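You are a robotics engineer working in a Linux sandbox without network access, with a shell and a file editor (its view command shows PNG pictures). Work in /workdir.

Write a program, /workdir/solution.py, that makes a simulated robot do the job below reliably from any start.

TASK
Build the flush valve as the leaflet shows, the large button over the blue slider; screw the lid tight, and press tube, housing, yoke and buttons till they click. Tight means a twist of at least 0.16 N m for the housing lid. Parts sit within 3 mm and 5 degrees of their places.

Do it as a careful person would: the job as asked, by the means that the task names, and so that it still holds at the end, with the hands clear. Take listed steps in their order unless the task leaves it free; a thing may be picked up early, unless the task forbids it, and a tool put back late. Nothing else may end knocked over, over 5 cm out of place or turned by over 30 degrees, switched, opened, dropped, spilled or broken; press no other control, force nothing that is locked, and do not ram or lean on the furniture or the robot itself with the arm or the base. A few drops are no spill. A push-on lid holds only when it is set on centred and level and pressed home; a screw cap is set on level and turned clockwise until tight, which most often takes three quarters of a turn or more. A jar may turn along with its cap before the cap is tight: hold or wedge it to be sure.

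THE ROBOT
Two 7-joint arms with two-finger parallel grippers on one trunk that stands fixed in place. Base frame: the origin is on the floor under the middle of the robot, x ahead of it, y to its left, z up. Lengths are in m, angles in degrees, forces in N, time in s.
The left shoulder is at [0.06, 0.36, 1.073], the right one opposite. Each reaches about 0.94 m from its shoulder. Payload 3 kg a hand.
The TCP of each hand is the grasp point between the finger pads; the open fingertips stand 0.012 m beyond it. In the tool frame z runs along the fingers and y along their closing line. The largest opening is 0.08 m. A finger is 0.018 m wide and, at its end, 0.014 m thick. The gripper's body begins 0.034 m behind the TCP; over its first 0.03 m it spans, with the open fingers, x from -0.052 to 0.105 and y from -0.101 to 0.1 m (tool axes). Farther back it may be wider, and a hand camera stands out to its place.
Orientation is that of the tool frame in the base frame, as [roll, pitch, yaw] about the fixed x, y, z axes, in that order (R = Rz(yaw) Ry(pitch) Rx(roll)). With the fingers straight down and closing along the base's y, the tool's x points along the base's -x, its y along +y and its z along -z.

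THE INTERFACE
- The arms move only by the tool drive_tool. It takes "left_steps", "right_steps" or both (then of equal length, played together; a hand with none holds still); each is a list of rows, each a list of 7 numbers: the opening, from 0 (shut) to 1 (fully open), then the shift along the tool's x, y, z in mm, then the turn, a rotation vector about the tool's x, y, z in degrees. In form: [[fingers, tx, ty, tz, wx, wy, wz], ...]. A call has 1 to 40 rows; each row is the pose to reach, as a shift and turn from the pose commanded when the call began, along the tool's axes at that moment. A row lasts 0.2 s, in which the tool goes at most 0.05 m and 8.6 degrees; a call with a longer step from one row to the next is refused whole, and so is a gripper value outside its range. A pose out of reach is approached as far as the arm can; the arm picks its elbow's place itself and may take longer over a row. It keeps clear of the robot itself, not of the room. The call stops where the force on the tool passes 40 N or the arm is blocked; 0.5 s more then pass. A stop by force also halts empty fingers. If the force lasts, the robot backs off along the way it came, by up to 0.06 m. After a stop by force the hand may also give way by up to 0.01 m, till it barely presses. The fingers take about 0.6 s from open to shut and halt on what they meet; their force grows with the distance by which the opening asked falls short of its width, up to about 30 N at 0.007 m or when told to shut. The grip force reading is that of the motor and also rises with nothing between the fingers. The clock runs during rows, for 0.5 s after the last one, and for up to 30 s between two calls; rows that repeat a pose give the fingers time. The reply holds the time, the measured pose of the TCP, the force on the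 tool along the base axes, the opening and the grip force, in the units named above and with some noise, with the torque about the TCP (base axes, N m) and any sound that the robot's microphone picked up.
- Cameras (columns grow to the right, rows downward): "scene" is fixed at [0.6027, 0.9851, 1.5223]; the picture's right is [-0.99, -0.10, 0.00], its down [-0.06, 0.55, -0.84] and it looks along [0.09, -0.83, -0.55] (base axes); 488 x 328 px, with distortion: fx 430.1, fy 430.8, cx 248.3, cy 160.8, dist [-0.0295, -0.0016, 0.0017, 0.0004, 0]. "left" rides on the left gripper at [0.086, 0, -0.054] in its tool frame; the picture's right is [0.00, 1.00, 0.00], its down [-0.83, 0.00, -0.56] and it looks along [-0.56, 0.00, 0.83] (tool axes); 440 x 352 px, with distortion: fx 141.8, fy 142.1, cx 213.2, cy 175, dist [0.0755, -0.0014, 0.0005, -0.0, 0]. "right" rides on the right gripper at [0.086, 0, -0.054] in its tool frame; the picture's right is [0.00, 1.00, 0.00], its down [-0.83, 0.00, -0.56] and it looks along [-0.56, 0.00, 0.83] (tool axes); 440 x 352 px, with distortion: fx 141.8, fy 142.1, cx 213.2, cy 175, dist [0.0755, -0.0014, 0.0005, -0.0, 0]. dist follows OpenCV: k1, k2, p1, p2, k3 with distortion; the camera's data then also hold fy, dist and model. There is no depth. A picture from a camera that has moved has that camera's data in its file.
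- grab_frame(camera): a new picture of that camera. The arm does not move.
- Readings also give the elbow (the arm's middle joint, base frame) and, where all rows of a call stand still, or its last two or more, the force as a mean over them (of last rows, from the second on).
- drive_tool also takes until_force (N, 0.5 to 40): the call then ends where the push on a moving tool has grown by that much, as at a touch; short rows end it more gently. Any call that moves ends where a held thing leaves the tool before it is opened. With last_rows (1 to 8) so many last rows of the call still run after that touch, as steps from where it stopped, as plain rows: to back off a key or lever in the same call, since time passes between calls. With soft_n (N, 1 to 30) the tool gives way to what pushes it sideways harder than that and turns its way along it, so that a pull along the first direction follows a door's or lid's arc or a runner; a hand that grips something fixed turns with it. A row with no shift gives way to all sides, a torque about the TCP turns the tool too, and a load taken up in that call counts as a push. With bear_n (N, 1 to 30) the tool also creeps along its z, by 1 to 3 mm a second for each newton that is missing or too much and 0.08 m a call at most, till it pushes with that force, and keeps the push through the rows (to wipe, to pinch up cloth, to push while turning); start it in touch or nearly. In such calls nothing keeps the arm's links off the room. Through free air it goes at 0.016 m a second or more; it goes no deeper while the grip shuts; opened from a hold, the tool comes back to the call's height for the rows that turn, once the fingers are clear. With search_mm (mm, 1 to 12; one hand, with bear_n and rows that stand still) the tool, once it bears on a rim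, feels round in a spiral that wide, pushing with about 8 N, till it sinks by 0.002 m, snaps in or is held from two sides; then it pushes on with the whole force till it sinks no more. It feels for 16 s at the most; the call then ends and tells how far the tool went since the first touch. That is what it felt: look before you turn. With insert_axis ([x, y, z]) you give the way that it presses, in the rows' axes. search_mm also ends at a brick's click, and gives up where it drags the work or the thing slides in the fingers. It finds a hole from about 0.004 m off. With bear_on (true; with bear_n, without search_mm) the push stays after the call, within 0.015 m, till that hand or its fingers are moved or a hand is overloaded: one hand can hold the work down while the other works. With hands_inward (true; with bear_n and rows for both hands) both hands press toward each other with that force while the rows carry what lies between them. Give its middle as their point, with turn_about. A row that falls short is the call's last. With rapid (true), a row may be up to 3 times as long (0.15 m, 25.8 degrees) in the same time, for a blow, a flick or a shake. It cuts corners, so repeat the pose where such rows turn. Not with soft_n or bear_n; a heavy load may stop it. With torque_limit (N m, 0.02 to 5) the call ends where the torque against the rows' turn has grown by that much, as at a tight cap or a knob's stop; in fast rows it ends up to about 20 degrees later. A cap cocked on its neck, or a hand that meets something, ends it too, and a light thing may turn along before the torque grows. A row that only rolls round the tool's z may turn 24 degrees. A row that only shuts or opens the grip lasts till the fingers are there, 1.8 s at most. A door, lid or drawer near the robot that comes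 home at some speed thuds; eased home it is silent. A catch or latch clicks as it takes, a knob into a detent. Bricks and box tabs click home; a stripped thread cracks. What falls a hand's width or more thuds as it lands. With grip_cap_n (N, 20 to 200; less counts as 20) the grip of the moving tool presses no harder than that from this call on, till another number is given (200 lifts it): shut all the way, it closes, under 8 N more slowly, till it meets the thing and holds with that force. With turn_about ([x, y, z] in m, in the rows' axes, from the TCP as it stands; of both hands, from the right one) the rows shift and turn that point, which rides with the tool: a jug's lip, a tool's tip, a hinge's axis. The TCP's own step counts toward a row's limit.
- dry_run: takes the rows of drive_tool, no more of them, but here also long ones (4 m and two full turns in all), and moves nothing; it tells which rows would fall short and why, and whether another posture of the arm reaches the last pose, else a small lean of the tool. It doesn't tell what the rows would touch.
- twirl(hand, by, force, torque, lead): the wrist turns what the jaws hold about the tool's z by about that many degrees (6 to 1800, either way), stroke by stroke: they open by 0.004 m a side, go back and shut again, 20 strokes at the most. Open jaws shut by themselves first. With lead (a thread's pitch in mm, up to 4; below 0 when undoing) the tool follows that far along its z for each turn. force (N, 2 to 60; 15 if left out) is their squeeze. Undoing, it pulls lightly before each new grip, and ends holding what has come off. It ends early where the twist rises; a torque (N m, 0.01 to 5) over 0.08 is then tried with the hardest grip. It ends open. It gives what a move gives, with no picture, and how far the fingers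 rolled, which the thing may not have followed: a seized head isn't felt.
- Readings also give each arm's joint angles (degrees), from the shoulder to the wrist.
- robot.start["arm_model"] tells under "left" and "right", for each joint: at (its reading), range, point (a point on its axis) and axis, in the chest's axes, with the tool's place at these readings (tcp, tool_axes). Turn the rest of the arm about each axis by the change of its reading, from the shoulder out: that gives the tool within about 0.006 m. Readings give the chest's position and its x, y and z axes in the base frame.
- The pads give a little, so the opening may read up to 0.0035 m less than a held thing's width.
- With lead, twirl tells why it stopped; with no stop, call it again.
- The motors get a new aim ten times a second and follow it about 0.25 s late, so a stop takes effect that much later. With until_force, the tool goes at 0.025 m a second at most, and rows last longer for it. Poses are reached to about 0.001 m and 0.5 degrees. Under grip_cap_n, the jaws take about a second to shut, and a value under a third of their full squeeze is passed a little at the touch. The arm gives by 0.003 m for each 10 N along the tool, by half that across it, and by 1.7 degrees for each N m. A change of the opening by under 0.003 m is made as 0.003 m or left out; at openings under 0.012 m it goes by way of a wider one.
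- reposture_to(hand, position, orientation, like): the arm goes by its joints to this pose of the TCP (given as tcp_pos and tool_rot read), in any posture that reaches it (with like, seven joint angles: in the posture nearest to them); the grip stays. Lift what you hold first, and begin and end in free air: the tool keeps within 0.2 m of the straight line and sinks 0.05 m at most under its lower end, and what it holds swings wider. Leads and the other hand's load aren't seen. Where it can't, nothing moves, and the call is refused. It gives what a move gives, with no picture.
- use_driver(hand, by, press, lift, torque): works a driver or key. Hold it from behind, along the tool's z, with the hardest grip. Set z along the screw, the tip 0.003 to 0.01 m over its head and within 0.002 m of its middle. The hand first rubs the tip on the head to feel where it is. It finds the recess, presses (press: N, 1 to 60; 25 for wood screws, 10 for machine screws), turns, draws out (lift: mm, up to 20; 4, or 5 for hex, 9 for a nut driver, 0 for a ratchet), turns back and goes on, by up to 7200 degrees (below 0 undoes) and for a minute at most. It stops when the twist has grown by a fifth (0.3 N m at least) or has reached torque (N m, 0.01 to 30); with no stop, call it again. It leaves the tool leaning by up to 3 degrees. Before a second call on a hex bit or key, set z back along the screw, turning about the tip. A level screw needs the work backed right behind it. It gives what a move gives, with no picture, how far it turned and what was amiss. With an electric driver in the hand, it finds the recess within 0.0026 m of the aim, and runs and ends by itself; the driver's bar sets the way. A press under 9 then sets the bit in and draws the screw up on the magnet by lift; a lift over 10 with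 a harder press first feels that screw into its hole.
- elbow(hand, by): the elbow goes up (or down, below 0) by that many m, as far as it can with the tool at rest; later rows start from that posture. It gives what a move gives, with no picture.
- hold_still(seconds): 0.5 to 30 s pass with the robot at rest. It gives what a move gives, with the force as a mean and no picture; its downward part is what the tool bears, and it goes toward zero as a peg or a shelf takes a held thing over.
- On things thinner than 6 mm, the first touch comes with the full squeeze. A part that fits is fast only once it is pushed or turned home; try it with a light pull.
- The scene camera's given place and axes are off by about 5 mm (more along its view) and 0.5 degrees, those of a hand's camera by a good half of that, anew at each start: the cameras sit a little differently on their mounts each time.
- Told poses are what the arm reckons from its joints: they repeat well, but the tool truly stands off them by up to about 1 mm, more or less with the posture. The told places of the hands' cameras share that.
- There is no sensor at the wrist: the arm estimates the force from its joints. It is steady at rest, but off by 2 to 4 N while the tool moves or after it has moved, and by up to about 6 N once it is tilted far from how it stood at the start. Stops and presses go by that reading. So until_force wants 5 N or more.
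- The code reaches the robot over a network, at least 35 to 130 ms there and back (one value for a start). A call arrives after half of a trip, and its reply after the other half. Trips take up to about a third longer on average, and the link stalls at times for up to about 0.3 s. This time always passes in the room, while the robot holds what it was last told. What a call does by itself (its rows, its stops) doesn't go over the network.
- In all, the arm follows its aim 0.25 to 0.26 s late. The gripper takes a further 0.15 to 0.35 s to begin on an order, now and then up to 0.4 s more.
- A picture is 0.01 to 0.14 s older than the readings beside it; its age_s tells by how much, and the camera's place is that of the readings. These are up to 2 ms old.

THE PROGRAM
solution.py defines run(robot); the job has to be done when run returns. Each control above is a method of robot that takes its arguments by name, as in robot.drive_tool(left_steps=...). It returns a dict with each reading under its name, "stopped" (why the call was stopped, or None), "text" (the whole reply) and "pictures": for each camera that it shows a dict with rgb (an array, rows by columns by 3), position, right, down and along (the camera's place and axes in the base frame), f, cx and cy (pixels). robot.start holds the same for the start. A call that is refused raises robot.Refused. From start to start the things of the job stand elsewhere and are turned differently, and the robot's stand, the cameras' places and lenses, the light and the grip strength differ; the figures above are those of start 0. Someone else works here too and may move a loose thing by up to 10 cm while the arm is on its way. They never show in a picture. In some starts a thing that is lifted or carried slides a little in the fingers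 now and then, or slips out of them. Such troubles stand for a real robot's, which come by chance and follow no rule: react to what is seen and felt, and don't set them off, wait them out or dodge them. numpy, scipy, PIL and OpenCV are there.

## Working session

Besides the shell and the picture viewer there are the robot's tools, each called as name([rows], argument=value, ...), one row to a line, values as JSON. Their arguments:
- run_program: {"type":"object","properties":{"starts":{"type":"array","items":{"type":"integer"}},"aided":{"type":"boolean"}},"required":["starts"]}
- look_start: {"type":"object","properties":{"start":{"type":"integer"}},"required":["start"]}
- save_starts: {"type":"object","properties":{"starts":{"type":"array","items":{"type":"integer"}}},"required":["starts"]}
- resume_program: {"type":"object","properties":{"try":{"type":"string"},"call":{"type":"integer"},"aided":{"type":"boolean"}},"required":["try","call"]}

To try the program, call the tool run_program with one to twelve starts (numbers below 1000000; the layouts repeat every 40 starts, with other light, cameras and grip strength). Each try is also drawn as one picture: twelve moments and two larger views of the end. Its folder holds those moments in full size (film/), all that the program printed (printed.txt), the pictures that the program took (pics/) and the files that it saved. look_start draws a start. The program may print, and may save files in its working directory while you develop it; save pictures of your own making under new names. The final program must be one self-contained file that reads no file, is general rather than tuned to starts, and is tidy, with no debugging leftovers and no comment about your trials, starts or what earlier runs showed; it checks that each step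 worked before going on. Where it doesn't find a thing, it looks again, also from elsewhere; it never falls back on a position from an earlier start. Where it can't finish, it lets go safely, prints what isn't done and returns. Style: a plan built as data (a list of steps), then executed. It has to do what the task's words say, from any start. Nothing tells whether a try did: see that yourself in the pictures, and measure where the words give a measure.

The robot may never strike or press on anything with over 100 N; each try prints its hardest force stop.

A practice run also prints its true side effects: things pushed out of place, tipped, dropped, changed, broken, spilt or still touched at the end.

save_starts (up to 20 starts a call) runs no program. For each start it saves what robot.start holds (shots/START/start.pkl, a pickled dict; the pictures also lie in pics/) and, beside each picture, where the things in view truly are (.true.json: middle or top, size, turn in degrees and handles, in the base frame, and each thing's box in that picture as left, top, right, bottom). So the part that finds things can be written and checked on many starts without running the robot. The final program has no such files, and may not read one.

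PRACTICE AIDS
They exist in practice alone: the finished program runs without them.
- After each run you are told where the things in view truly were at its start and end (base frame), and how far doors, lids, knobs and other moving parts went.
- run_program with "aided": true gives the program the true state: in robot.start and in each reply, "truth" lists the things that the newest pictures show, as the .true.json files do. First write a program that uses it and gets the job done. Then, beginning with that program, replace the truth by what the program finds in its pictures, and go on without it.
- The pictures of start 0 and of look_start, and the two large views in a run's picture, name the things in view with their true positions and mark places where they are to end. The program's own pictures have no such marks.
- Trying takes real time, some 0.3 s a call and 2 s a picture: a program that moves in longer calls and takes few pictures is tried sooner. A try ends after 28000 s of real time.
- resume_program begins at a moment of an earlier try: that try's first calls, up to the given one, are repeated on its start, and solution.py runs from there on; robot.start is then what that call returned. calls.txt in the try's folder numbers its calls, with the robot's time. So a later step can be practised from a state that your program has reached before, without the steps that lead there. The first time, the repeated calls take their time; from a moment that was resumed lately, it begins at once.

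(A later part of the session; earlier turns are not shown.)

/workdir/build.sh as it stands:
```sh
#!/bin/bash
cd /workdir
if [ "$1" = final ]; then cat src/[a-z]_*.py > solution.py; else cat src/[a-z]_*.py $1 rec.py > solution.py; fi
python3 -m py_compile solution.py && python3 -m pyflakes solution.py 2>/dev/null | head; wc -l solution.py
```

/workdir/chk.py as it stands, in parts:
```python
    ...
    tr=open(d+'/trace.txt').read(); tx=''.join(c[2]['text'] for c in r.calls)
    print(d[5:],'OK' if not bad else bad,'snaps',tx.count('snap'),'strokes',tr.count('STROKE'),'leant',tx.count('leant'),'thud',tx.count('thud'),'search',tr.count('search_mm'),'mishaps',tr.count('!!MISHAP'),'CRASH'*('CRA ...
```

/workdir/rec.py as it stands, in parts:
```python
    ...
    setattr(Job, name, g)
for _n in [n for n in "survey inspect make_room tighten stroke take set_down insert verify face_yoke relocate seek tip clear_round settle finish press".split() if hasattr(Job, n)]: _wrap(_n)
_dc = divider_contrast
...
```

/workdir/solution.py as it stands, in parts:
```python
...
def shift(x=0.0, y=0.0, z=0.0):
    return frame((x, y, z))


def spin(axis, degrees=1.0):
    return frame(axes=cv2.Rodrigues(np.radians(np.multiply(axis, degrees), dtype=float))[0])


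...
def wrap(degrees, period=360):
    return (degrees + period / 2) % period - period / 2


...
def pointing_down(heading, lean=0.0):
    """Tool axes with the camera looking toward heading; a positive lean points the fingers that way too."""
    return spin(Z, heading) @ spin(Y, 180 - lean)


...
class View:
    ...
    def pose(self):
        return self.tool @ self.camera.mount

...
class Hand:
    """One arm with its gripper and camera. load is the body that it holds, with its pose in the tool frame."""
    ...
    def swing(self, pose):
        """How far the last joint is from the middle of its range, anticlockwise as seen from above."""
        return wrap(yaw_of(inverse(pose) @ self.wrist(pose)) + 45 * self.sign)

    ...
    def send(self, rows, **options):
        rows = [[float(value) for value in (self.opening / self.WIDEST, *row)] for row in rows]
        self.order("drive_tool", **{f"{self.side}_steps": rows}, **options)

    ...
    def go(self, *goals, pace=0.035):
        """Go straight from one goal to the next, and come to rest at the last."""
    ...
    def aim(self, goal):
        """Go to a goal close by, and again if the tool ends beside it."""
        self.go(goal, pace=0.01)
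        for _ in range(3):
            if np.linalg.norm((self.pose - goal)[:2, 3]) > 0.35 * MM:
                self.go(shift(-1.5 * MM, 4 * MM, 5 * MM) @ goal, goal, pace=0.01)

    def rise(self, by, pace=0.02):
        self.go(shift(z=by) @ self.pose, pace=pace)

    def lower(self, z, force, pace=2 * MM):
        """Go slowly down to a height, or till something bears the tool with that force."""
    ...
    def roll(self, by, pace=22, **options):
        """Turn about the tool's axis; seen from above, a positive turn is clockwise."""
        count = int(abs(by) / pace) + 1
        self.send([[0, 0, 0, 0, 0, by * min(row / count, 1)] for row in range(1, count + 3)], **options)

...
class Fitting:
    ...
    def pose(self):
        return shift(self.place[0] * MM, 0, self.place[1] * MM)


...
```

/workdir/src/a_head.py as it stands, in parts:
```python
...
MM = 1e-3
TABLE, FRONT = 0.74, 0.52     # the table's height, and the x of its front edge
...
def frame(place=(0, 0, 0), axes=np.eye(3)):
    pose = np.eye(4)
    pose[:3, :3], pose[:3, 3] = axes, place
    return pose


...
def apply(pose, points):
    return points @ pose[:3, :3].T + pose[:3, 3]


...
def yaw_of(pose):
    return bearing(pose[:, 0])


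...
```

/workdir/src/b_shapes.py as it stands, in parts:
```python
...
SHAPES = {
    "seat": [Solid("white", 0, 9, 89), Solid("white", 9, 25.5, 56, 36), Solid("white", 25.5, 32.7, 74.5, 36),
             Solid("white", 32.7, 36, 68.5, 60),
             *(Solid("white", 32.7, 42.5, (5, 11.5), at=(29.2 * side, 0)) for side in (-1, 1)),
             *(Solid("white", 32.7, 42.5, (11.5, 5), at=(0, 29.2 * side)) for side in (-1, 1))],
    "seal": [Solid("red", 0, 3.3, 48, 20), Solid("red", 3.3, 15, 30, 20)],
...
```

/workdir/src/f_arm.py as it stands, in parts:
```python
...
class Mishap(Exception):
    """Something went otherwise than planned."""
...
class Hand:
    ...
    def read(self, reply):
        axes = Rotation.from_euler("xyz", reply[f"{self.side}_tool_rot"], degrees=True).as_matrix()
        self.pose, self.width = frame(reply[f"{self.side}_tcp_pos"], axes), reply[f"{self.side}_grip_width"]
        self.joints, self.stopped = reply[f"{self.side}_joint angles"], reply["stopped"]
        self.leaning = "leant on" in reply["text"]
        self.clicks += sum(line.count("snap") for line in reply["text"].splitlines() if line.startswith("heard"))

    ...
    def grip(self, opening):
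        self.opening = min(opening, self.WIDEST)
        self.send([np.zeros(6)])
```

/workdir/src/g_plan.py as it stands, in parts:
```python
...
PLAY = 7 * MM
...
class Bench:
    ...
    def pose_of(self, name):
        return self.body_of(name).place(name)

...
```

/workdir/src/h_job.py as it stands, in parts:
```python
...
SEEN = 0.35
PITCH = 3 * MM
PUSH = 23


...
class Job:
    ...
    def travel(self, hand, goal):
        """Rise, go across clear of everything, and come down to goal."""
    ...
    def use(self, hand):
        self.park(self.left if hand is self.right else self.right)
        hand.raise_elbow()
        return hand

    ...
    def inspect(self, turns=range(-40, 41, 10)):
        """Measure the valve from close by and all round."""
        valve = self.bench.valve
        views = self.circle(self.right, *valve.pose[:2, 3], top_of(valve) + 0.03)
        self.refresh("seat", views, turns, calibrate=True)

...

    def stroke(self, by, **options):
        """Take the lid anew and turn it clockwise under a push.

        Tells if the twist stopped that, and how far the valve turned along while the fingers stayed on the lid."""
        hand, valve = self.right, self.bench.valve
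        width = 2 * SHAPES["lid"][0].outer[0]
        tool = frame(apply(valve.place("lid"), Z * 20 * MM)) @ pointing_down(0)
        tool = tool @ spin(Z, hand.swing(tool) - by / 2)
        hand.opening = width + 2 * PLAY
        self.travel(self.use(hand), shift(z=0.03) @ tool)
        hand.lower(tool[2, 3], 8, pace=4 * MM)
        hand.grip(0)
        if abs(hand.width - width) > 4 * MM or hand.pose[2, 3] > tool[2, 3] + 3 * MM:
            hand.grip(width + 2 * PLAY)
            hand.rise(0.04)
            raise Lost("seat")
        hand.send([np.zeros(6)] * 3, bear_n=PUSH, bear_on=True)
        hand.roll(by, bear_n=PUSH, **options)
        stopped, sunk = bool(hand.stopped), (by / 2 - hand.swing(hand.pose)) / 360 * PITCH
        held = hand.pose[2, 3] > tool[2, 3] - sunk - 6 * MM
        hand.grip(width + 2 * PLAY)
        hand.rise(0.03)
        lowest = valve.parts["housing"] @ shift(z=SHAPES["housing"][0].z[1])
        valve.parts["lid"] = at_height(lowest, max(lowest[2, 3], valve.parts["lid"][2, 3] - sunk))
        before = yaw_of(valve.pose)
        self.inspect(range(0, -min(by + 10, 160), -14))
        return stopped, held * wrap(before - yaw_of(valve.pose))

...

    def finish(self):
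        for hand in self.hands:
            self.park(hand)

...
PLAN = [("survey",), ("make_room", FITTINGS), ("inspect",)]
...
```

```bash
cd /workdir; head -n 24 runs/013_start2/printed.txt | cut -c1-160; tail -n 32 runs/018_start2/printed.txt | cut -c1-160; tail -n 30 runs/018_start2/solution.py | cut -c1-200
```

```text
goto left [ 0.693  -0.0669  0.8768] stopped None err [0.0001 0.     0.0059]
goto left [ 0.692 -0.067  0.871] stopped None err [ 0.0011 -0.0008  0.0065]
  bear 20 p=[0.6924, -0.0676, 0.8705] rot=[-179.8, 0.1, -130.2] F=[-3.6, 4.8, 18.9] T=[-0.05, 0.34, 0.06] w=0.057 gf=33.8 ['stops so far: 1, the hardest at 40 N
stroke 359.7 p=[0.6948, -0.0675, 0.8685] rot=[179.4, 0.0, 54.9] F=[1.2, 2.4, 20.3] T=[-0.05, 0.08, -0.06] w=0.0568 gf=34.4 ['stops so far: 1, the hardest at 40 
    housing lid [0.694, -0.068, 0.862] 108.0 0 [0.854, 0.87]
    valve housing [0.694, -0.068, 0.819] -98.0 0 [0.774, 0.864]
goto left [ 0.6948 -0.0675  0.8745] stopped None err [0.0005 0.     0.006 ]
goto left [ 0.693 -0.068  0.869] stopped None err [ 0.0032 -0.0008  0.0071]
  bear 20 p=[0.6931, -0.0684, 0.8682] rot=[179.8, 0.1, -129.9] F=[-7.0, 4.3, 18.6] T=[0.1, -0.1, 0.1] w=0.0565 gf=34.2 ['stops so far: 1, the hardest at 40 N']
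stroke 378.1 p=[0.695, -0.0683, 0.8665] rot=[179.6, 0.1, 55.1] F=[-2.5, 2.1, 19.5] T=[0.03, 0.05, 0.06] w=0.0565 gf=34.0 ['stops so far: 1, the hardest at 40 N'
    housing lid [0.694, -0.069, 0.861] -67.0 0 [0.852, 0.869]
    valve housing [0.694, -0.069, 0.819] -98.0 0 [0.774, 0.864]
goto left [ 0.695  -0.0683  0.8725] stopped None err [0.0003 0.     0.0059]
goto left [ 0.694 -0.069  0.868] stopped None err [ 0.0019 -0.0006  0.0067]
  bear 20 p=[0.6952, -0.0698, 0.8674] rot=[-179.4, -0.1, -129.8] F=[-4.7, 4.0, 18.0] T=[0.03, 0.14, -0.04] w=0.0572 gf=33.6 ['stops so far: 1, the hardest at 40
stroke 395.1 p=[0.6965, -0.072, 0.8667] rot=[-179.7, 0.8, 156.7] F=[-2.6, 0.8, 2.0] T=[-0.21, -0.18, -0.04] w=0.0572 gf=33.8 ['stops so far: 1, the hardest at 4
    housing lid [0.696, -0.072, 0.86] -141.0 0 [0.852, 0.868]
    valve housing [0.696, -0.072, 0.819] -131.0 0 [0.774, 0.864]
154.1 0.8659 27.2 -0.02 -144.0 -134.0 [] None
151.4 0.8652 28.8 0.19 -146.0 -136.0 [] None
148.6 0.8651 30.6 0.14 -149.0 -137.0 [] None
145.2 0.8651 30.6 0.21 -153.0 -138.0 [] None
142.4 0.865 30.5 0.25 -155.0 -140.0 [] None
139.2 0.8649 30.9 0.19 -159.0 -141.0 [] None
right_tool_rot: [179.9, -0.1, 179.8]
right_wrist_force: [-0.8, -0.6, 0.4]
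right_mean force: [-0.89, -0.6, 0.31]
right_wrist_torque: [0.01, -0.07, 0.02]
right_grip_width: 0.0801
right_grip_force: 0.1
right_joint angles: [-5.3, -4.5, 1.1, 136.3, 0.3, 48.3, -4.2]
right_elbow: [0.1171, -0.364, 1.395]
right joints allow a turn about the tool's z of: [120.0, -200.0]
chest position: [0.0002, -0.0001, 1.0731]
chest axes: [[1.0, 0.0, 0.0], [0.0, 1.0, 0.0], [0.0, 0.0, 1.0]]
['stopped', 'text', 'taken', 'truth', 'pictures']
up [[-0.0, 0.5], [-0.3, 0.1], [0.7, -0.7], [-0.5, -0.3], [-0.4, -0.1]] [-0.5 -0.2] [-0.1  0.1  0. ]
up [[0.5, 0.1], [0.7, -0.3], [-0.5, 0.1], [0.5, -0.1], [0.7, -0.2]] [ 0.7 -0.2] [ 0.3 -0.2  0.4]
up [[0.1, -0.3], [0.1, -0.2], [0.2, -0.2], [-0.7, 0.2], [-0.0, 0.3]] [-0.   0.3] [-0.1 -0.  -0. ]
up [[-0.0, -0.5], [0.2, 0.2], [-0.3, -0.1], [-0.3, -0.3], [-0.5, -0.2]] [-0.5 -0.2] [-0.2  0.2 -0. ]
up [[0.1, -0.1], [0.3, -0.2], [0.3, -0.5], [-0.5, -0.2], [-0.4, 0.3]] [-0.3  0.3] [-0.3 -0.1 -0. ]
diag [[-0.4, 0.2], [-0.2, -0.3], [0.4, -0.1], [0.1, 0.2], [0.1, -0.2]] [ 0.1 -0.1] [-0.2  0.2  0.1]
diag [[-0.6, 0.1], [-0.2, 0.3], [-0.1, 0.4], [-0.3, -1.0], [0.0, -0.4]] [ 0.1 -0.6] [-0.1  0.2 -0.1]
diag [[0.1, -0.5], [-0.2, 0.2], [0.3, 0.0], [0.1, 0.5], [0.1, 0.1]] [0.1 0.2] [-0.3  0.1  0.1]
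diag [[-0.2, 0.0], [-0.1, -0.2], [-0.2, 0.0], [-0.2, -0.3], [-0.2, -0.5]] [-0.2 -0.5] [0.1 0.3 0.2]
diag [[-0.2, -0.1], [-0.0, 0.2], [-0.3, -0.1], [-0.0, -0.1], [-0.0, -0.3]] [-0.  -0.3] [-0.2 -0.  -0.1]
dither [[-0.3, 0.4], [0.1, 0.1], [-0.4, -0.2], [-0.1, -0.3], [-0.1, -0.3]] [-0.2 -0.2] [ 0.1 -0.3  0. ]
dither [[0.1, -0.1], [-0.2, -0.3], [-0.3, 0.4], [0.2, 0.1], [-0.1, -0.3]] [-0.2 -0.2] [-0.3 -0.1  0. ]
dither [[0.2, 0.0], [0.0, 0.3], [-0.3, 0.1], [-0.2, 0.0], [-0.5, -0.2]] [-0.5 -0.2] [0.  0.1 0.1]
dither [[0.0, -0.6], [-0.3, -0.0], [0.1, 0.1], [0.2, 0.3], [0.2, 0.4]] [0.1 0.4] [ 0.2 -0.1 -0.1]
dither [[-1.0, 0.6], [0.2, -0.3], [0.1, 0.3], [-0.8, -0.7], [-0.9, -0.4]] [-0.8 -0.5] [-0.4  0.3 -0.1]
plain [[-0.1, -0.7], [-0.4, 0.7], [0.5, -0.4], [0.5, -0.4], [-0.3, 0.2]] [-0. -0.] [-0.   0.1 -0.2]
plain [[1.4, -0.4], [-0.8, 0.6], [0.3, -0.0], [0.2, -0.2], [-0.1, -0.0]] [-0.1 -0. ] [ 0.3 -0.2  0.2]
plain [[0.4, 0.5], [0.1, -0.3], [0.1, -0.5], [-0.4, 0.0], [-0.5, 0.0]] [-0.6  0. ] [0.1 0.2 0. ]
plain [[0.1, 0.3], [0.0, 0.4], [-0.3, -0.6], [0.0, 0.4], [0.0, 0.6]] [0.  0.6] [-0.1 -0.1 -0.1]
plain [[-0.1, 0.3], [0.1, -0.1], [0.1, -0.1], [0.0, -0.1], [-0.1, 0.3]] [-0.1  0.3] [ 0.4  0.1 -0. ]
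        print('   fine',i,np.round((p-s.pose(h)[0])*1000,1),np.round(Rot.from_matrix(s.pose(h)[1].T@R).as_rotvec(degrees=True),2))
    def rel(s,h,d,n=2):
        d=s.pose(h)[1].T@np.array(d,float)
        return s.note(s.r.drive_tool(**{h+'_steps':[[s.open[h],*map(float,d),0,0,0]]*n}))
def run(robot):
    b=Ex(robot); h='right'
    print([ (j['range'],j['at']) for j in robot.start['arm_model']['right']['joints']] if isinstance(robot.start['arm_model']['right'],dict) and 'joints' in robot.start['arm_model']['right'] else robo
    b.park('left')
    r=robot.dry_run(right_steps=[[1,0,0,50,0,0,0],[1,100,0,50,0,0,90]]); print({k:v for k,v in r.items() if k!='pictures'})
    r=robot.dry_run(right_steps=[[1,0,0,50,0,0,0],[1,-600,0,50,0,0,90],[1,0,0,0,0,0,170],[1,0,0,0,0,0,-170]]); print({k:v for k,v in r.items() if k!='pictures'})
    r=b.grip(h,1); print(list(r)); print(r['text'])
    r=robot.grab_frame(camera='right'); print(list(r))
    rng=np.random.default_rng(0)
    def send(ds,w=(0,0,0)):
        R=b.pose(h)[1]; b.note(robot.drive_tool(right_steps=[[1.0,*map(float,R.T@np.array(d,float)),*map(float,w)] for d in ds]))
    for mode in ('up','diag','dither','plain'):
        for t in range(5):
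            p=np.array([0.7,-0.07,0.93])+rng.uniform(-0.04,0.04,3)*[1,1,0.3]; R=down(rng.uniform(0,150))
            b.goto(h,p+[0,0,0.02],R); b.goto(h,p,R); log=[]
            for i in range(3):
                e=(p-b.pose(h)[0])*1000; log.append(e[:2].round(1).tolist())
                w=Rot.from_matrix(b.pose(h)[1].T@R).as_rotvec(degrees=True)
                if mode=='up': send([e*0.7+[0,0,5],e*0.7,e*0.7],w*0.7)
                if mode=='diag': send([e+[-1.5,4,5],e+[-1.5,4,5],e,e],w)
                if mode=='dither': send([e+[0,3,5],e+[0,-2,4],e+[0,1.2,3],e+[0,-0.7,2],e+[0,0,1],e],w)
                if mode=='plain': send([e,e],w)
            e=(p-b.pose(h)[0])*1000; log.append(e[:2].round(1).tolist()); wv=Rot.from_matrix(b.pose(h)[1].T@R).as_rotvec(degrees=True).round(1)
            send([[0,0,-2],[0,0,-4],[0,0,-6]]); e=(p-b.pose(h)[0])*1000; log.append(e[:2].round(1).tolist())
            b.note(robot.hold_still(seconds=2)); e=(p-b.pose(h)[0])*1000
            print(mode,log,e[:2].round(1),wv)
```

```bash
cd /workdir; sed -n '/^TIGHTEN/,/^TAKE/p' runs/029_start84/trace.txt | grep -E "bear_n': 23(, 'to|})|sc0.*of\[|^STROKE" | cut -c1-135; sed -n '/^TIGHTEN/,/^TAKE/p' runs/029_start84/trace.txt | grep -E "^   #2(0[5-9]|1[0-9]) " | cut -c1-150; grep -n -E "^ *(212|213|214|215) " runs/029_start84/calls.txt | cut -c1-150; head -3 runs/029_start84/calls.txt | cut -c1-200
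```

```text
STROKE  cpu23
   #176 t330 r n34 {'bear_n': 23, 'torque_limit': 0.18} p[0.74, -0.0921, 0.8754] F[-1.9, -2.4, 23.8] Tz0.24 w0.0565 q47,-20,18,55,70  
  fit98 v185x3 seat..lid at[0.74, -0.0917, 0.8589] -84.8 t0 moved[2.3, 2.0, 0.0][0.0, 0.0, -2.9] sc0.65 err[-0.0, 0.3, -0.7] yaw-62 til
STROKE  cpu28
   #190 t361 r n34 {'bear_n': 23, 'torque_limit': 0.18} p[0.742, -0.0903, 0.8759] F[-3.9, 0.4, 23.7] Tz0.1 w0.0563 q48,-20,17,56,71  
  fit111 v199x3 seat..lid at[0.7423, -0.0907, 0.8568] -86.3 t0 moved[2.3, 1.0, 0.0][0.0, 0.0, -1.5] sc0.65 err[0.3, 0.3, -0.8] yaw-173 
STROKE  cpu32
   #204 t391 r n34 {'bear_n': 23, 'torque_limit': 0.18} p[0.7442, -0.0883, 0.8733] F[0.1, 0.9, 21.7] Tz0.13 w0.0565 q48,-19,18,56,71  
  fit124 v213x3 seat..lid at[0.7452, -0.0886, 0.8548] -88.1 t0 moved[2.9, 2.1, 0.0][0.0, 0.0, -1.8] sc0.68 err[0.2, 0.4, -0.8] yaw72 ti
STROKE  cpu37
   #218 t422 r n34 {'bear_n': 23, 'torque_limit': 0.18} p[0.7467, -0.0875, 0.8715] F[0.2, 1.7, 21.7] Tz0.01 w0.0565 q49,-19,17,57,72  
  fit137 v227x3 seat..lid at[0.7476, -0.0877, 0.8527] -89.4 t0 moved[2.4, 0.9, 0.0][0.0, 0.0, -1.3] sc0.65 err[-0.4, 0.3, -0.9] yaw-41 
STROKE  cpu43
   #232 t447 r n34 {'bear_n': 23, 'torque_limit': 0.18} p[0.7506, -0.0871, 0.8708] F[-1.7, 0.3, 0.8] Tz0.08 w0.0565 q48,11,-10,56,-93  
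  fit150 v240x3 seat..lid at[0.75, -0.0878, 0.8521] -86.7 t0 moved[2.4, -0.1, 0.0][0.0, 0.0, 2.7] sc0.67 err[-0.0, 0.2, -0.5] yaw31 til
STROKE  cpu48
   #246 t478 r n15 {'bear_n': 23} p[0.7536, -0.0866, 0.8711] F[0.1, -0.8, 22.4] Tz0.21 w0.0566 q48,-2,2,55,-21  
  fit166 v255x3 seat..lid at[0.7543, -0.087, 0.8517] -126.9 t0 moved[4.5, 0.9, 0.0][0.0, 0.0, 1.7] sc0.67 err[0.3, 0.0, -0.9] yaw41 til
   #205 t392 r n1  p[0.7451, -0.0884, 0.8732] F[0.2, -0.4, -1.2] Tz0.07 w0.0725 q48,-19,17,56,71  
   #206 t394 r n4  p[0.7421, -0.0906, 0.8878] F[1.4, -0.2, -1.5] Tz-0.04 w0.0725 q46,-20,17,58,72  
   #207 t395 r n3  p[0.7453, -0.0881, 0.9037] F[1.8, -1.0, -1.9] Tz-0.06 w0.0725 q46,-20,16,59,72  
   #208 t397 r n7  p[0.7426, -0.0902, 0.9043] F[2.3, -0.5, -0.7] Tz0.04 w0.0725 q45,-19,16,59,67  
   #210 t399 r n8  p[0.7425, -0.0903, 0.904] F[1.9, -0.5, -0.4] Tz0.07 w0.0725 q43,3,-2,58,-44  
   #212 t402 r n8  p[0.7423, -0.09, 0.9041] F[-0.2, -1.0, -0.7] Tz-0.05 w0.0725 q46,23,-19,59,-156  
   #214 t408 r n7  p[0.7448, -0.089, 0.9042] F[-0.1, -1.7, -0.8] Tz-0.03 w0.0725 q46,24,-20,60,-160  
   #215 t411 r n8 {'until_force': 8} p[0.7449, -0.0888, 0.8751] F[3.0, -1.7, 2.2] Tz0.22 w0.0725 q49,23,-21,57,-160  
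   #216 t412 r n1  p[0.745, -0.0889, 0.8752] F[2.9, -1.9, 1.9] Tz0.22 w0.0566 q49,23,-21,57,-160  
   #217 t414 r n3 {'bear_n': 23, 'bear_on': True} p[0.7457, -0.0885, 0.8748] F[-2.4, -2.7, 20.0] Tz0.07 w0.0566 q49,23,-21,57,-159  
   #218 t422 r n34 {'bear_n': 23, 'torque_limit': 0.18} p[0.7467, -0.0875, 0.8715] F[0.2, 1.7, 21.7] Tz0.01 w0.0565 q49,-19,17,57,72  
   #219 t423 r n1  p[0.7477, -0.0877, 0.8716] F[0.4, -2.0, -1.0] Tz0.1 w0.0725 q49,-19,17,57,72  
212:212 401.5 s drive_tool
213:213 401.5 s grab_frame
214:214 408.4 s drive_tool
215:215 410.6 s drive_tool
1 3.6 s drive_tool
2 8.0 s drive_tool
3 8.0 s grab_frame
```

```bash
cd /workdir; cat > exp/torque.py <<'E'
class Bare(Hand):
    def __init__(self, robot, side):
        self.robot, self.side, self.sign = robot, side, 1 if side == "left" else -1
        self.shoulder = np.array([0.06, 0.36 * self.sign, 1.073]); self.opening, self.load, self.clicks = 0.08, None, 0
        self.read(robot.start)
    def read(self, reply):
        Hand.read(self, reply); self.reply = reply
        if "crack" in reply["text"]: print("CRACK")
def truth(h):
    t = {x["name"]: x for x in h.robot.grab_frame(camera="right")["truth"]}
    return t["housing lid"], t["valve housing"]
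def run(robot):
    h = Bare(robot, "right")
    def steps(n, **kw):
        T, F = [], []
        for _ in range(n):
            h.send([[0, 0, 0, 0, 0, 3]], **kw); T.append(h.reply["right_wrist_torque"][2]); F.append(h.reply["right_wrist_force"][2])
        return round(float(np.mean(T)), 3), round(float(np.std(T)), 3), round(float(np.mean(F)), 1)
    for N, by in ((0, 20), (6, 100), (10, 30), (15, 30), (23, 30), (30, 30), (30, 30), (0, 20)):
        lid, hou = truth(h); c = lid["centre"]; before = hou["yaw"]
        tool = shift(c[0], c[1], c[2] + 0.0074 + 0.012 + 0.004) @ pointing_down(0); tool = tool @ spin(Z, h.swing(tool) - 70)
        h.opening = 0.034; h.go(shift(z=0.02) @ tool); h.aim(tool)
        kw = dict(bear_n=N, bear_on=True) if N else {}
        if N: h.lower(tool[2, 3] - 0.01, 5); h.send([np.zeros(6)] * 5, **kw)
        h.roll(by, pace=4, **kw); res = steps(12, **kw); z = h.pose[2, 3]
        h.rise(0.02); lid, hou = truth(h)
        print(N, "T,sd,F", res, "z", round(z, 4), "rel", wrap(lid["yaw"] - hou["yaw"]), "spun", wrap(before - hou["yaw"]), "of", by + 36, lid["centre"])
E
cat src/[a-z]_*.py exp/torque.py > solution.py
```

```text
(no output)
```

resume_program(try="029_start84", call=227, aided=true)

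```text
start 84: the program ran to its end; ended at 619 s after 175 calls; force stops 0; side effects: none; picture: runs/030_start84/film.png
truly, at the start (base frame, m): valve seat middle [0.735, -0.095, 0.761], turned -82.0 degrees; valve seal middle [0.593, 0.037, 0.748], turned -58.0 degrees; ring float middle [0.637, 0.129, 0.757], turned -96.0 degrees; guide post middle [0.813, -0.271, 0.788], turned -90.0 degrees; level slider middle [0.594, -0.147, 0.752], turned -88.0 degrees; guide post middle [0.813, -0.325, 0.788], turned -90.0 degrees; level slider middle [0.66, -0.346, 0.752], turned -93.0 degrees; lift tube middle [0.812, -0.209, 0.804], turned -90.0 degrees; valve housing middle [0.726, 0.096, 0.785], turned -99.0 degrees; housing lid middle [0.672, 0.267, 0.748], turned -94.0 degrees; button yoke middle [0.711, -0.419, 0.752], turned -88.0 degrees; large push button middle [0.67, -0.25, 0.749], turned -65.0 degrees; small push button middle [0.579, -0.257, 0.749], turned -118.0 degrees; post stand middle [0.813, -0.267, 0.754], turned -90.0 degrees; valve leaflet middle [0.998, -0.005, 0.873], turned -82.0 degrees
truly, at the end (base frame, m): valve seat middle [0.765, -0.053, 0.761], turned 25.0 degrees; valve seal middle [0.765, -0.053, 0.782], turned 26.0 degrees; ring float middle [0.765, -0.053, 0.813], turned -14.0 degrees; guide post middle [0.813, -0.271, 0.788], turned -90.0 degrees; level slider middle [0.594, -0.147, 0.752], turned -88.0 degrees; guide post middle [0.813, -0.325, 0.788], turned -90.0 degrees; level slider middle [0.66, -0.346, 0.752], turned -93.0 degrees; lift tube middle [0.765, -0.053, 0.826], turned 25.0 degrees; valve housing middle [0.765, -0.053, 0.819], turned 24.0 degrees; housing lid middle [0.765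, -0.053, 0.86], turned -24.0 degrees; button yoke middle [0.711, -0.419, 0.752], turned -88.0 degrees; large push button middle [0.67, -0.25, 0.749], turned -65.0 degrees; small push button middle [0.579, -0.257, 0.749], turned -118.0 degrees; valve leaflet middle [0.998, -0.005, 0.873], turned -82.0 degrees; post stand middle [0.813, -0.267, 0.754], turned -90.0 degrees
0 T,sd,F (0.057, 0.04, -0.6) z 0.8843 rel 41.0 spun 0.0 of 56 [0.748, -0.088, 0.861]
6 T,sd,F (0.101, 0.041, 6.2) z 0.8806 rel -31.0 spun 51.0 of 136 [0.751, -0.088, 0.86]
10 T,sd,F (0.132, 0.053, 9.8) z 0.8807 rel -34.0 spun 33.0 of 66 [0.754, -0.082, 0.86]
15 T,sd,F (0.2, 0.042, 15.1) z 0.8807 rel -38.0 spun 38.0 of 66 [0.757, -0.076, 0.86]
23 T,sd,F (0.269, 0.06, 22.7) z 0.8807 rel -43.0 spun 34.0 of 66 [0.76, -0.066, 0.86]
30 T,sd,F (0.278, 0.065, 29.8) z 0.8805 rel -49.0 spun 43.0 of 66 [0.763, -0.06, 0.86]
30 T,sd,F (0.357, 0.062, 29.8) z 0.8805 rel -48.0 spun 48.0 of 66 [0.765, -0.053, 0.86]
0 T,sd,F (0.049, 0.04, -1.1) z 0.8832 rel -48.0 spun 0.0 of 56 [0.765, -0.053, 0.86]
```

```bash
cd /workdir; cp -r src old/src2; python3 - <<'E'
p='src/h_job.py'; s=open(p).read()
a=s.index("    def stroke(self"); b=s.index("    def finish(self")
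new='''    def reach_lid(self, opening, height, stroke):
        """Bring the TCP down to a height over the lid's foot, turned back by half a stroke; how far it stays above."""
        hand, tool = self.use(self.right), frame(apply(self.bench.pose_of("lid"), Z * height)) @ pointing_down(0)
        tool = tool @ spin(Z, hand.swing(tool) - stroke / 2)
        hand.opening = opening
        self.travel(hand, shift(z=0.03) @ tool)
        hand.lower(tool[2, 3], 8, pace=3 * MM)
        return hand.pose[2, 3] - tool[2, 3]

    def turn_lid(self, stroke, push):
        """Turn clockwise under a push; how far the hand got. The valve slides to where the hand is."""
        hand, valve = self.right, self.bench.valve
        hand.send([np.zeros(6)] * 5, bear_n=push, bear_on=True)
        before = hand.swing(hand.pose)
        hand.roll(stroke, pace=stroke / 32, bear_n=push)
        valve.pose = frame((hand.pose - valve.pose)[:3, 3] * (1, 1, 0)) @ valve.pose
        return before - hand.swing(hand.pose)

    def leave_lid(self, stroke, sunk):
        """Lift the hand off and measure the valve; how far it has turned along."""
        valve, before = self.bench.valve, yaw_of(self.bench.valve.pose)
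        valve.parts["lid"] = shift(z=-sunk) @ valve.parts["lid"]
        self.right.rise(0.03)
        self.inspect(range(0, -min(int(stroke) + 10, 160), -14))
        return wrap(before - yaw_of(valve.pose))

    def screw_down(self, stroke):
        """Take the lid by its rim and run it down its thread."""
        hand, width = self.right, 2 * SHAPES["lid"][0].outer[0]
        short = self.reach_lid(width + 2 * PLAY, 20 * MM, stroke)
        hand.grip(0)
        held = abs(hand.width - width) < 4 * MM and short < 3 * MM
        turned = self.turn_lid(stroke, PUSH / 2) if held else 0
        hand.grip(width + 2 * PLAY)
        self.leave_lid(stroke, turned / 360 * PITCH)

    def twist_home(self, stroke):
        """Turn the lid with the fingertips pressed on its top, which cannot slide down as a grip does; tells if it is tight.

        Under PUSH the valve holds on the table up to about 0.26 N m, so the lid is tight once the valve turns along."""
        hand, tips = self.right, SHAPES["lid"][-1].z[1] + 12 * MM
        touched = self.reach_lid(34 * MM, tips - 6 * MM, stroke) > 2.5 * MM
        if touched:
            self.turn_lid(stroke, PUSH)
        pushed, foot = touched and hand.force[2] > PUSH - 4, hand.pose[2, 3] - tips
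        home = foot < LID_HOME + 3.5 * MM
        spun = self.leave_lid(stroke, self.bench.pose_of("lid")[2, 3] - (LID_HOME if home else foot))
        return home and pushed and spun > 25

    def tighten(self):
        for _ in range(12):
            thread = (self.bench.pose_of("lid")[2, 3] - LID_HOME) / PITCH * 360
            if thread > 90:
                self.screw_down(min(thread, 255))
            elif self.twist_home(135):
                return
        raise Mishap("the lid did not get tight")

'''
s=s[:a]+new+s[b:]
old='''PITCH = 3 * MM
PUSH = 23
'''
new='''PITCH, LID_HOME = 3 * MM, TABLE + 112.5 * MM     # the lid's thread, and the height of its foot at the thread's end
PUSH = 30
'''
assert old in s; s=s.replace(old,new)
open(p,'w').write(s)
p='src/f_arm.py'; s=open(p).read()
old='''        self.leaning = "leant on" in reply["text"]
'''
new='''        self.force, self.leaning = reply[f"{self.side}_wrist_force"], "leant on" in reply["text"]
'''
assert old in s; s=s.replace(old,new)
open(p,'w').write(s)
p='rec.py'; s=open(p).read()
s=s.replace("tighten stroke take","tighten screw_down twist_home take")
open(p,'w').write(s)
p='chk.py'; s=open(p).read()
s=s.replace("tr.count('STROKE')","(tr.count('SCREW_DOWN'),tr.count('TWIST_HOME'))")
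open(p,'w').write(s)
E
cat > exp/tolid.py <<'E'


# dev: stop after the lid is tight, then probe with a second full twist how much it still gives
PLAN[:] = PLAN[:PLAN.index(("tighten",)) + 1]
_tighten = Job.tighten
def _t(self):
    _tighten(self)
    rel = lambda: wrap(_TRUTH["lid"][0]["yaw"] - _TRUTH["housing"][0]["yaw"])
    a = rel(); self.twist_home(135); print("rel", a, "after one more", rel())
Job.tighten = _t
E
./build.sh exp/tolid.py
```

```text
1638 solution.py
```

run_program(starts=[93,94,95,96], aided=true)

```text
start 93: the program ran to its end; ended at 574 s after 276 calls; force stops 0; side effects: none; picture: runs/031_start93/film.png
truly, at the start (base frame, m): valve seat middle [0.7, -0.066, 0.761], turned -91.0 degrees; valve seal middle [0.715, 0.097, 0.748], turned -104.0 degrees; ring float middle [0.574, 0.01, 0.757], turned -122.0 degrees; guide post middle [0.811, -0.374, 0.788], turned -123.0 degrees; level slider middle [0.734, -0.151, 0.752], turned -106.0 degrees; guide post middle [0.782, -0.419, 0.788], turned -123.0 degrees; level slider middle [0.727, -0.191, 0.752], turned -99.0 degrees; lift tube middle [0.845, -0.322, 0.804], turned -123.0 degrees; valve housing middle [0.811, 0.0, 0.785], turned -82.0 degrees; housing lid middle [0.713, 0.216, 0.748], turned -125.0 degrees; button yoke middle [0.607, -0.467, 0.752], turned -131.0 degrees; large push button middle [0.782, -0.119, 0.749], turned -90.0 degrees; small push button middle [0.802, -0.243, 0.749], turned -67.0 degrees; post stand middle [0.813, -0.37, 0.754], turned -123.0 degrees
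truly, at the end (base frame, m): valve seat middle [0.719, -0.056, 0.761], turned 82.0 degrees; guide post middle [0.811, -0.374, 0.788], turned -123.0 degrees; level slider middle [0.727, -0.26, 0.752], turned -120.0 degrees; guide post middle [0.782, -0.419, 0.788], turned -123.0 degrees; level slider middle [0.727, -0.191, 0.752], turned -99.0 degrees; housing lid middle [0.719, -0.056, 0.86], turned 17.0 degrees; button yoke middle [0.607, -0.467, 0.752], turned -131.0 degrees; large push button middle [0.782, -0.119, 0.749], turned -90.0 degrees; small push button middle [0.802, -0.243, 0.749], turned -67.0 degrees; post stand middle [0.813, -0.37, 0.754], turned -123.0 degrees
rel -65.0 after one more -66.0

start 94: the program ran to its end; ended at 544 s after 260 calls; force stops 0; side effects: none; picture: runs/031_start94/film.png
truly, at the start (base frame, m): valve seat middle [0.689, -0.115, 0.761], turned -95.0 degrees; valve seal middle [0.586, 0.068, 0.748], turned -116.0 degrees; ring float middle [0.684, 0.2, 0.757], turned -84.0 degrees; guide post middle [0.783, -0.278, 0.788], turned -98.0 degrees; level slider middle [0.558, -0.114, 0.752], turned -121.0 degrees; guide post middle [0.776, -0.332, 0.788], turned -98.0 degrees; level slider middle [0.59, -0.214, 0.752], turned -79.0 degrees; lift tube middle [0.791, -0.217, 0.804], turned -98.0 degrees; valve housing middle [0.78, 0.098, 0.785], turned -62.0 degrees; housing lid middle [0.839, 0.241, 0.748], turned -93.0 degrees; button yoke middle [0.645, -0.46, 0.752], turned -101.0 degrees; large push button middle [0.809, -0.124, 0.749], turned -101.0 degrees; small push button middle [0.642, -0.345, 0.749], turned -126.0 degrees; valve leaflet middle [0.986, -0.047, 0.873], turned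 -95.0 degrees
truly, at the end (base frame, m): valve seat middle [0.707, -0.11, 0.761], turned 72.0 degrees; guide post middle [0.783, -0.278, 0.788], turned -98.0 degrees; level slider middle [0.558, -0.114, 0.752], turned -121.0 degrees; guide post middle [0.776, -0.332, 0.788], turned -98.0 degrees; level slider middle [0.59, -0.214, 0.752], turned -79.0 degrees; lift tube middle [0.707, -0.11, 0.826], turned 85.0 degrees; valve housing middle [0.707, -0.11, 0.819], turned 72.0 degrees; housing lid middle [0.707, -0.11, 0.86], turned 39.0 degrees; button yoke middle [0.645, -0.46, 0.752], turned -101.0 degrees; large push button middle [0.809, -0.124, 0.749], turned -101.0 degrees; small push button middle [0.642, -0.345, 0.749], turned -126.0 degrees; post stand middle [0.783, -0.274, 0.754], turned -98.0 degrees; worn cartridge middle [0.815, 0.92, 0.777], turned -110.0 degrees
rel -33.0 after one more -33.0

start 95: the program ran to its end; ended at 554 s after 270 calls; force stops 0; side effects: none; picture: runs/031_start95/film.png
truly, at the start (base frame, m): valve seat middle [0.738, -0.047, 0.761], turned -104.0 degrees; valve seal middle [0.627, -0.048, 0.748], turned -125.0 degrees; ring float middle [0.629, 0.156, 0.757], turned -92.0 degrees; guide post middle [0.792, -0.319, 0.788], turned -102.0 degrees; level slider middle [0.655, -0.156, 0.752], turned -126.0 degrees; guide post middle [0.78, -0.372, 0.788], turned -102.0 degrees; level slider middle [0.651, -0.307, 0.752], turned -67.0 degrees; lift tube middle [0.805, -0.258, 0.804], turned -102.0 degrees; valve housing middle [0.732, 0.097, 0.785], turned -69.0 degrees; housing lid middle [0.695, 0.28, 0.748], turned -111.0 degrees; button yoke middle [0.578, -0.412, 0.752], turned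 -87.0 degrees; large push button middle [0.734, -0.191, 0.749], turned -94.0 degrees; small push button middle [0.809, -0.169, 0.749], turned -125.0 degrees; post stand middle [0.793, -0.315, 0.754], turned -102.0 degrees
truly, at the end (base frame, m): valve seat middle [0.759, -0.042, 0.761], turned 71.0 degrees; guide post middle [0.792, -0.319, 0.788], turned -102.0 degrees; level slider middle [0.655, -0.156, 0.752], turned -126.0 degrees; guide post middle [0.78, -0.372, 0.788], turned -102.0 degrees; level slider middle [0.651, -0.307, 0.752], turned -67.0 degrees; lift tube middle [0.759, -0.042, 0.826], turned 85.0 degrees; valve housing middle [0.759, -0.042, 0.819], turned 72.0 degrees; housing lid middle [0.759, -0.042, 0.86], turned 20.0 degrees; button yoke middle [0.578, -0.412, 0.752], turned -87.0 degrees; large push button middle [0.734, -0.191, 0.749], turned -94.0 degrees; small push button middle [0.653, -0.23, 0.749], turned -120.0 degrees; post stand middle [0.793, -0.315, 0.754], turned -102.0 degrees
rel -52.0 after one more -52.0

start 96: the program ran to its end; ended at 610 s after 298 calls; force stops 0; side effects: none; picture: runs/031_start96/film.png
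truly, at the start (base frame, m): valve seat middle [0.724, -0.041, 0.761], turned -65.0 degrees; valve seal middle [0.602, -0.004, 0.748], turned -82.0 degrees; ring float middle [0.634, 0.114, 0.757], turned -95.0 degrees; guide post middle [0.81, -0.298, 0.788], turned -104.0 degrees; level slider middle [0.659, -0.167, 0.752], turned -118.0 degrees; guide post middle [0.797, -0.35, 0.788], turned -104.0 degrees; level slider middle [0.575, -0.303, 0.752], turned -65.0 degrees; lift tube middle [0.825, -0.238, 0.804], turned -104.0 degrees; valve housing middle [0.839, 0.112, 0.785], turned -71.0 degrees; housing lid middle [0.68, 0.255, 0.748], turned -61.0 degrees; button yoke middle [0.649, -0.461, 0.752], turned -70.0 degrees; large push button middle [0.72, -0.174, 0.749], turned -95.0 degrees; small push button middle [0.713, -0.285, 0.749], turned -112.0 degrees; post stand middle [0.811, -0.294, 0.754], turned -104.0 degrees
truly, at the end (base frame, m): valve seat middle [0.745, -0.032, 0.761], turned 108.0 degrees; guide post middle [0.81, -0.298, 0.788], turned -104.0 degrees; level slider middle [0.636, -0.17, 0.752], turned -120.0 degrees; guide post middle [0.796, -0.35, 0.788], turned -104.0 degrees; level slider middle [0.575, -0.303, 0.752], turned -65.0 degrees; lift tube middle [0.744, -0.032, 0.826], turned 75.0 degrees; valve housing middle [0.745, -0.032, 0.819], turned 107.0 degrees; housing lid middle [0.745, -0.032, 0.86], turned 72.0 degrees; button yoke middle [0.649, -0.461, 0.752], turned -70.0 degrees; large push button middle [0.72, -0.174, 0.749], turned -95.0 degrees; small push button middle [0.713, -0.285, 0.749], turned -112.0 degrees; post stand middle [0.811, -0.294, 0.754], turned -104.0 degrees
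rel -35.0 after one more -35.0
```

```bash
cd /workdir; for s in 93 94 95 96; do echo $s; sed -n '/^TIGHTEN/,$p' runs/031_start$s/trace.txt | grep -E "bear_n': [0-9.]+}|sc0.*of\[|until_force" | sed -E 's/ w0.*//; s/best.*//; s/\{.*\}//' | cut -c1-125 | tail -n 9; done; grep -c crack runs/031_*/trace.txt; sed -n '/^TWIST/,$p' runs/031_start93/trace.txt | head -9 | cut -c1-170
```

```text
93
  fit142 v248x3 seat..lid at[0.7056, -0.0579, 0.8525] -124.4 t0 moved[-0.6, 0.2, 0.0][0.0, 0.0, -0.9] sc0.75 err[-0.4, 0.1, -
   #250 t507 r n11  p[0.7055, -0.0582, 0.8803] F[-2.3, 1.8, -0.6] Tz-0.02
   #251 t508 r n3  p[0.7055, -0.0581, 0.8803] F[-1.9, 2.3, -1.1] Tz0.01
   #253 t517 r n35  p[0.7097, -0.0578, 0.8801] F[-2.1, -2.4, 29.9] Tz0.26
  fit159 v261x3 seat..lid at[0.7109, -0.0573, 0.8525] 174.1 t0 moved[0.8, 0.6, 0.0][0.0, 0.0, -5.5] sc0.76 err[-0.1, -0.3, -0
   #263 t539 r n11  p[0.7116, -0.0576, 0.8799] F[-2.3, -1.8, -0.1] Tz-0.11
   #264 t541 r n3  p[0.7113, -0.0573, 0.8799] F[-2.1, -0.2, 0.4] Tz-0.1
   #266 t550 r n35  p[0.7146, -0.0564, 0.8797] F[-0.3, -2.0, 29.9] Tz0.24
  fit175 v274x3 seat..lid at[0.7185, -0.0569, 0.8525] 52.9 t0 moved[4.2, -0.2, 0.0][0.0, 0.0, -9.3] sc0.76 err[-0.5, -0.9, -0
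94
  fit137 v232x3 seat..lid at[0.6986, -0.1114, 0.8525] -129.7 t0 moved[0.3, -0.2, 0.0][0.0, 0.0, -1.5] sc0.78 err[0.6, -0.4, -
   #234 t477 r n11  p[0.6986, -0.1117, 0.8815] F[0.7, -1.7, 0.1] Tz0.22
   #235 t478 r n3  p[0.6988, -0.1115, 0.8815] F[-0.2, -0.5, -0.3] Tz0.12
   #237 t488 r n35  p[0.7027, -0.1106, 0.8809] F[-0.2, -2.3, 29.1] Tz0.19
  fit155 v245x3 seat..lid at[0.7002, -0.1117, 0.8525] 162.1 t0 moved[-2.8, -1.3, 0.0][0.0, 0.0, 1.8] sc0.78 err[1.2, 0.3, -0.
   #247 t509 r n10  p[0.7003, -0.1117, 0.881] F[0.9, -1.1, 0.0] Tz0.12
   #248 t511 r n3  p[0.7004, -0.1116, 0.881] F[1.3, -1.2, -0.3] Tz0.01
   #250 t520 r n35  p[0.7039, -0.1109, 0.8809] F[-0.5, -2.2, 29.4] Tz0.15
  fit171 v258x3 seat..lid at[0.7075, -0.1107, 0.8525] 42.3 t0 moved[3.6, 0.6, 0.0][0.0, 0.0, 6.1] sc0.78 err[0.5, -0.7, -0.1]
95
  fit143 v242x3 seat..lid at[0.7453, -0.0441, 0.8525] -139.7 t0 moved[-0.2, 0.4, 0.0][0.0, 0.0, -1.6] sc0.75 err[-0.7, 0.9, -
   #244 t489 r n10  p[0.7463, -0.0445, 0.8809] F[-0.1, -0.2, 1.2] Tz0.05
   #245 t490 r n3  p[0.7459, -0.0448, 0.8809] F[0.6, 0.1, -0.1] Tz0.04
   #247 t499 r n35  p[0.7496, -0.0442, 0.88] F[-0.2, -3.2, 29.7] Tz0.36
  fit161 v255x3 seat..lid at[0.7487, -0.0435, 0.8525] 157.0 t0 moved[-1.2, 0.8, 0.0][0.0, 0.0, 6.7] sc0.74 err[-0.3, 0.5, -0.
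   #257 t520 r n11  p[0.7494, -0.0437, 0.8805] F[-0.3, 0.2, 1.3] Tz0.13
   #258 t522 r n3  p[0.7495, -0.0437, 0.8805] F[-0.2, -0.6, 0.5] Tz0.07
   #260 t531 r n35  p[0.7535, -0.0426, 0.8802] F[-2.3, -1.9, 30.3] Tz0.34
  fit176 v268x3 seat..lid at[0.7583, -0.0419, 0.8525] 41.9 t0 moved[5.0, 1.0, 0.0][0.0, 0.0, -3.0] sc0.75 err[-0.7, 0.1, -0.1
96
  fit150 v270x3 seat..lid at[0.7355, -0.0347, 0.8525] -130.3 t0 moved[-0.2, -0.2, 0.0][0.0, 0.0, -1.0] sc0.74 err[0.5, 0.3, -
   #272 t545 r n11  p[0.7353, -0.035, 0.8813] F[-1.2, 0.6, 3.4] Tz0.26
   #273 t546 r n3  p[0.7353, -0.0349, 0.8813] F[-1.4, 0.0, 2.4] Tz0.23
   #275 t556 r n35  p[0.7398, -0.0341, 0.8804] F[1.5, -0.8, 29.9] Tz0.54
  fit168 v283x3 seat..lid at[0.7368, -0.0335, 0.8525] 164.6 t0 moved[-3.2, 0.7, 0.0][0.0, 0.0, 4.9] sc0.75 err[-0.2, 0.5, -0.
   #285 t577 r n10  p[0.7376, -0.0342, 0.8806] F[-0.7, 0.4, 2.5] Tz0.22
   #286 t578 r n3  p[0.7373, -0.0341, 0.8806] F[-0.3, 0.1, 2.3] Tz0.2
   #288 t587 r n35  p[0.7403, -0.0323, 0.8803] F[-0.6, -0.5, 29.6] Tz0.37
  fit183 v296x3 seat..lid at[0.7448, -0.0323, 0.8525] 46.8 t0 moved[4.6, 0.1, 0.0][0.0, 0.0, -5.8] sc0.77 err[-0.2, -0.3, -0.
runs/031_start93/trace.txt:0
runs/031_start94/trace.txt:0
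runs/031_start95/trace.txt:0
runs/031_start96/trace.txt:0
TWIST_HOME  cpu50
   #249 t504 r n14  p[0.7051, -0.0584, 0.9035] F[-1.4, 1.0, 0.5] Tz0.1 w0.0345 q40,10,-8,55,-108  
   #250 t507 r n11 {'until_force': 8} p[0.7055, -0.0582, 0.8803] F[-2.3, 1.8, -0.6] Tz-0.02 w0.0345 q42,10,-9,53,-108  S 11 touch was asked; the commanded pose now lies o
   #251 t508 r n3 {'until_force': 8} p[0.7055, -0.0581, 0.8803] F[-1.9, 2.3, -1.1] Tz0.01 w0.0345 q42,10,-9,53,-108  S 3 touch was asked; the commanded pose now lies on t
   #252 t510 r n5 {'bear_n': 30, 'bear_on': True} p[0.7067, -0.0576, 0.8804] F[-10.0, -3.0, 30.5] Tz-0.03 w0.0352 q42,10,-9,53,-108  
   #253 t517 r n35 {'bear_n': 30} p[0.7097, -0.0578, 0.8801] F[-2.1, -2.4, 29.9] Tz0.26 w0.0345 q42,-13,11,52,16  
   #254 t519 r n4  p[0.7058, -0.0588, 0.8893] F[-0.6, -0.2, -1.3] Tz0.06 w0.0345 q41,-13,10,53,17  
   #255 t520 r n4  p[0.7099, -0.0578, 0.9099] F[-1.3, 0.2, -1.2] Tz0.01 w0.0345 q40,-13,10,55,16  
INSPECT  cpu50
```

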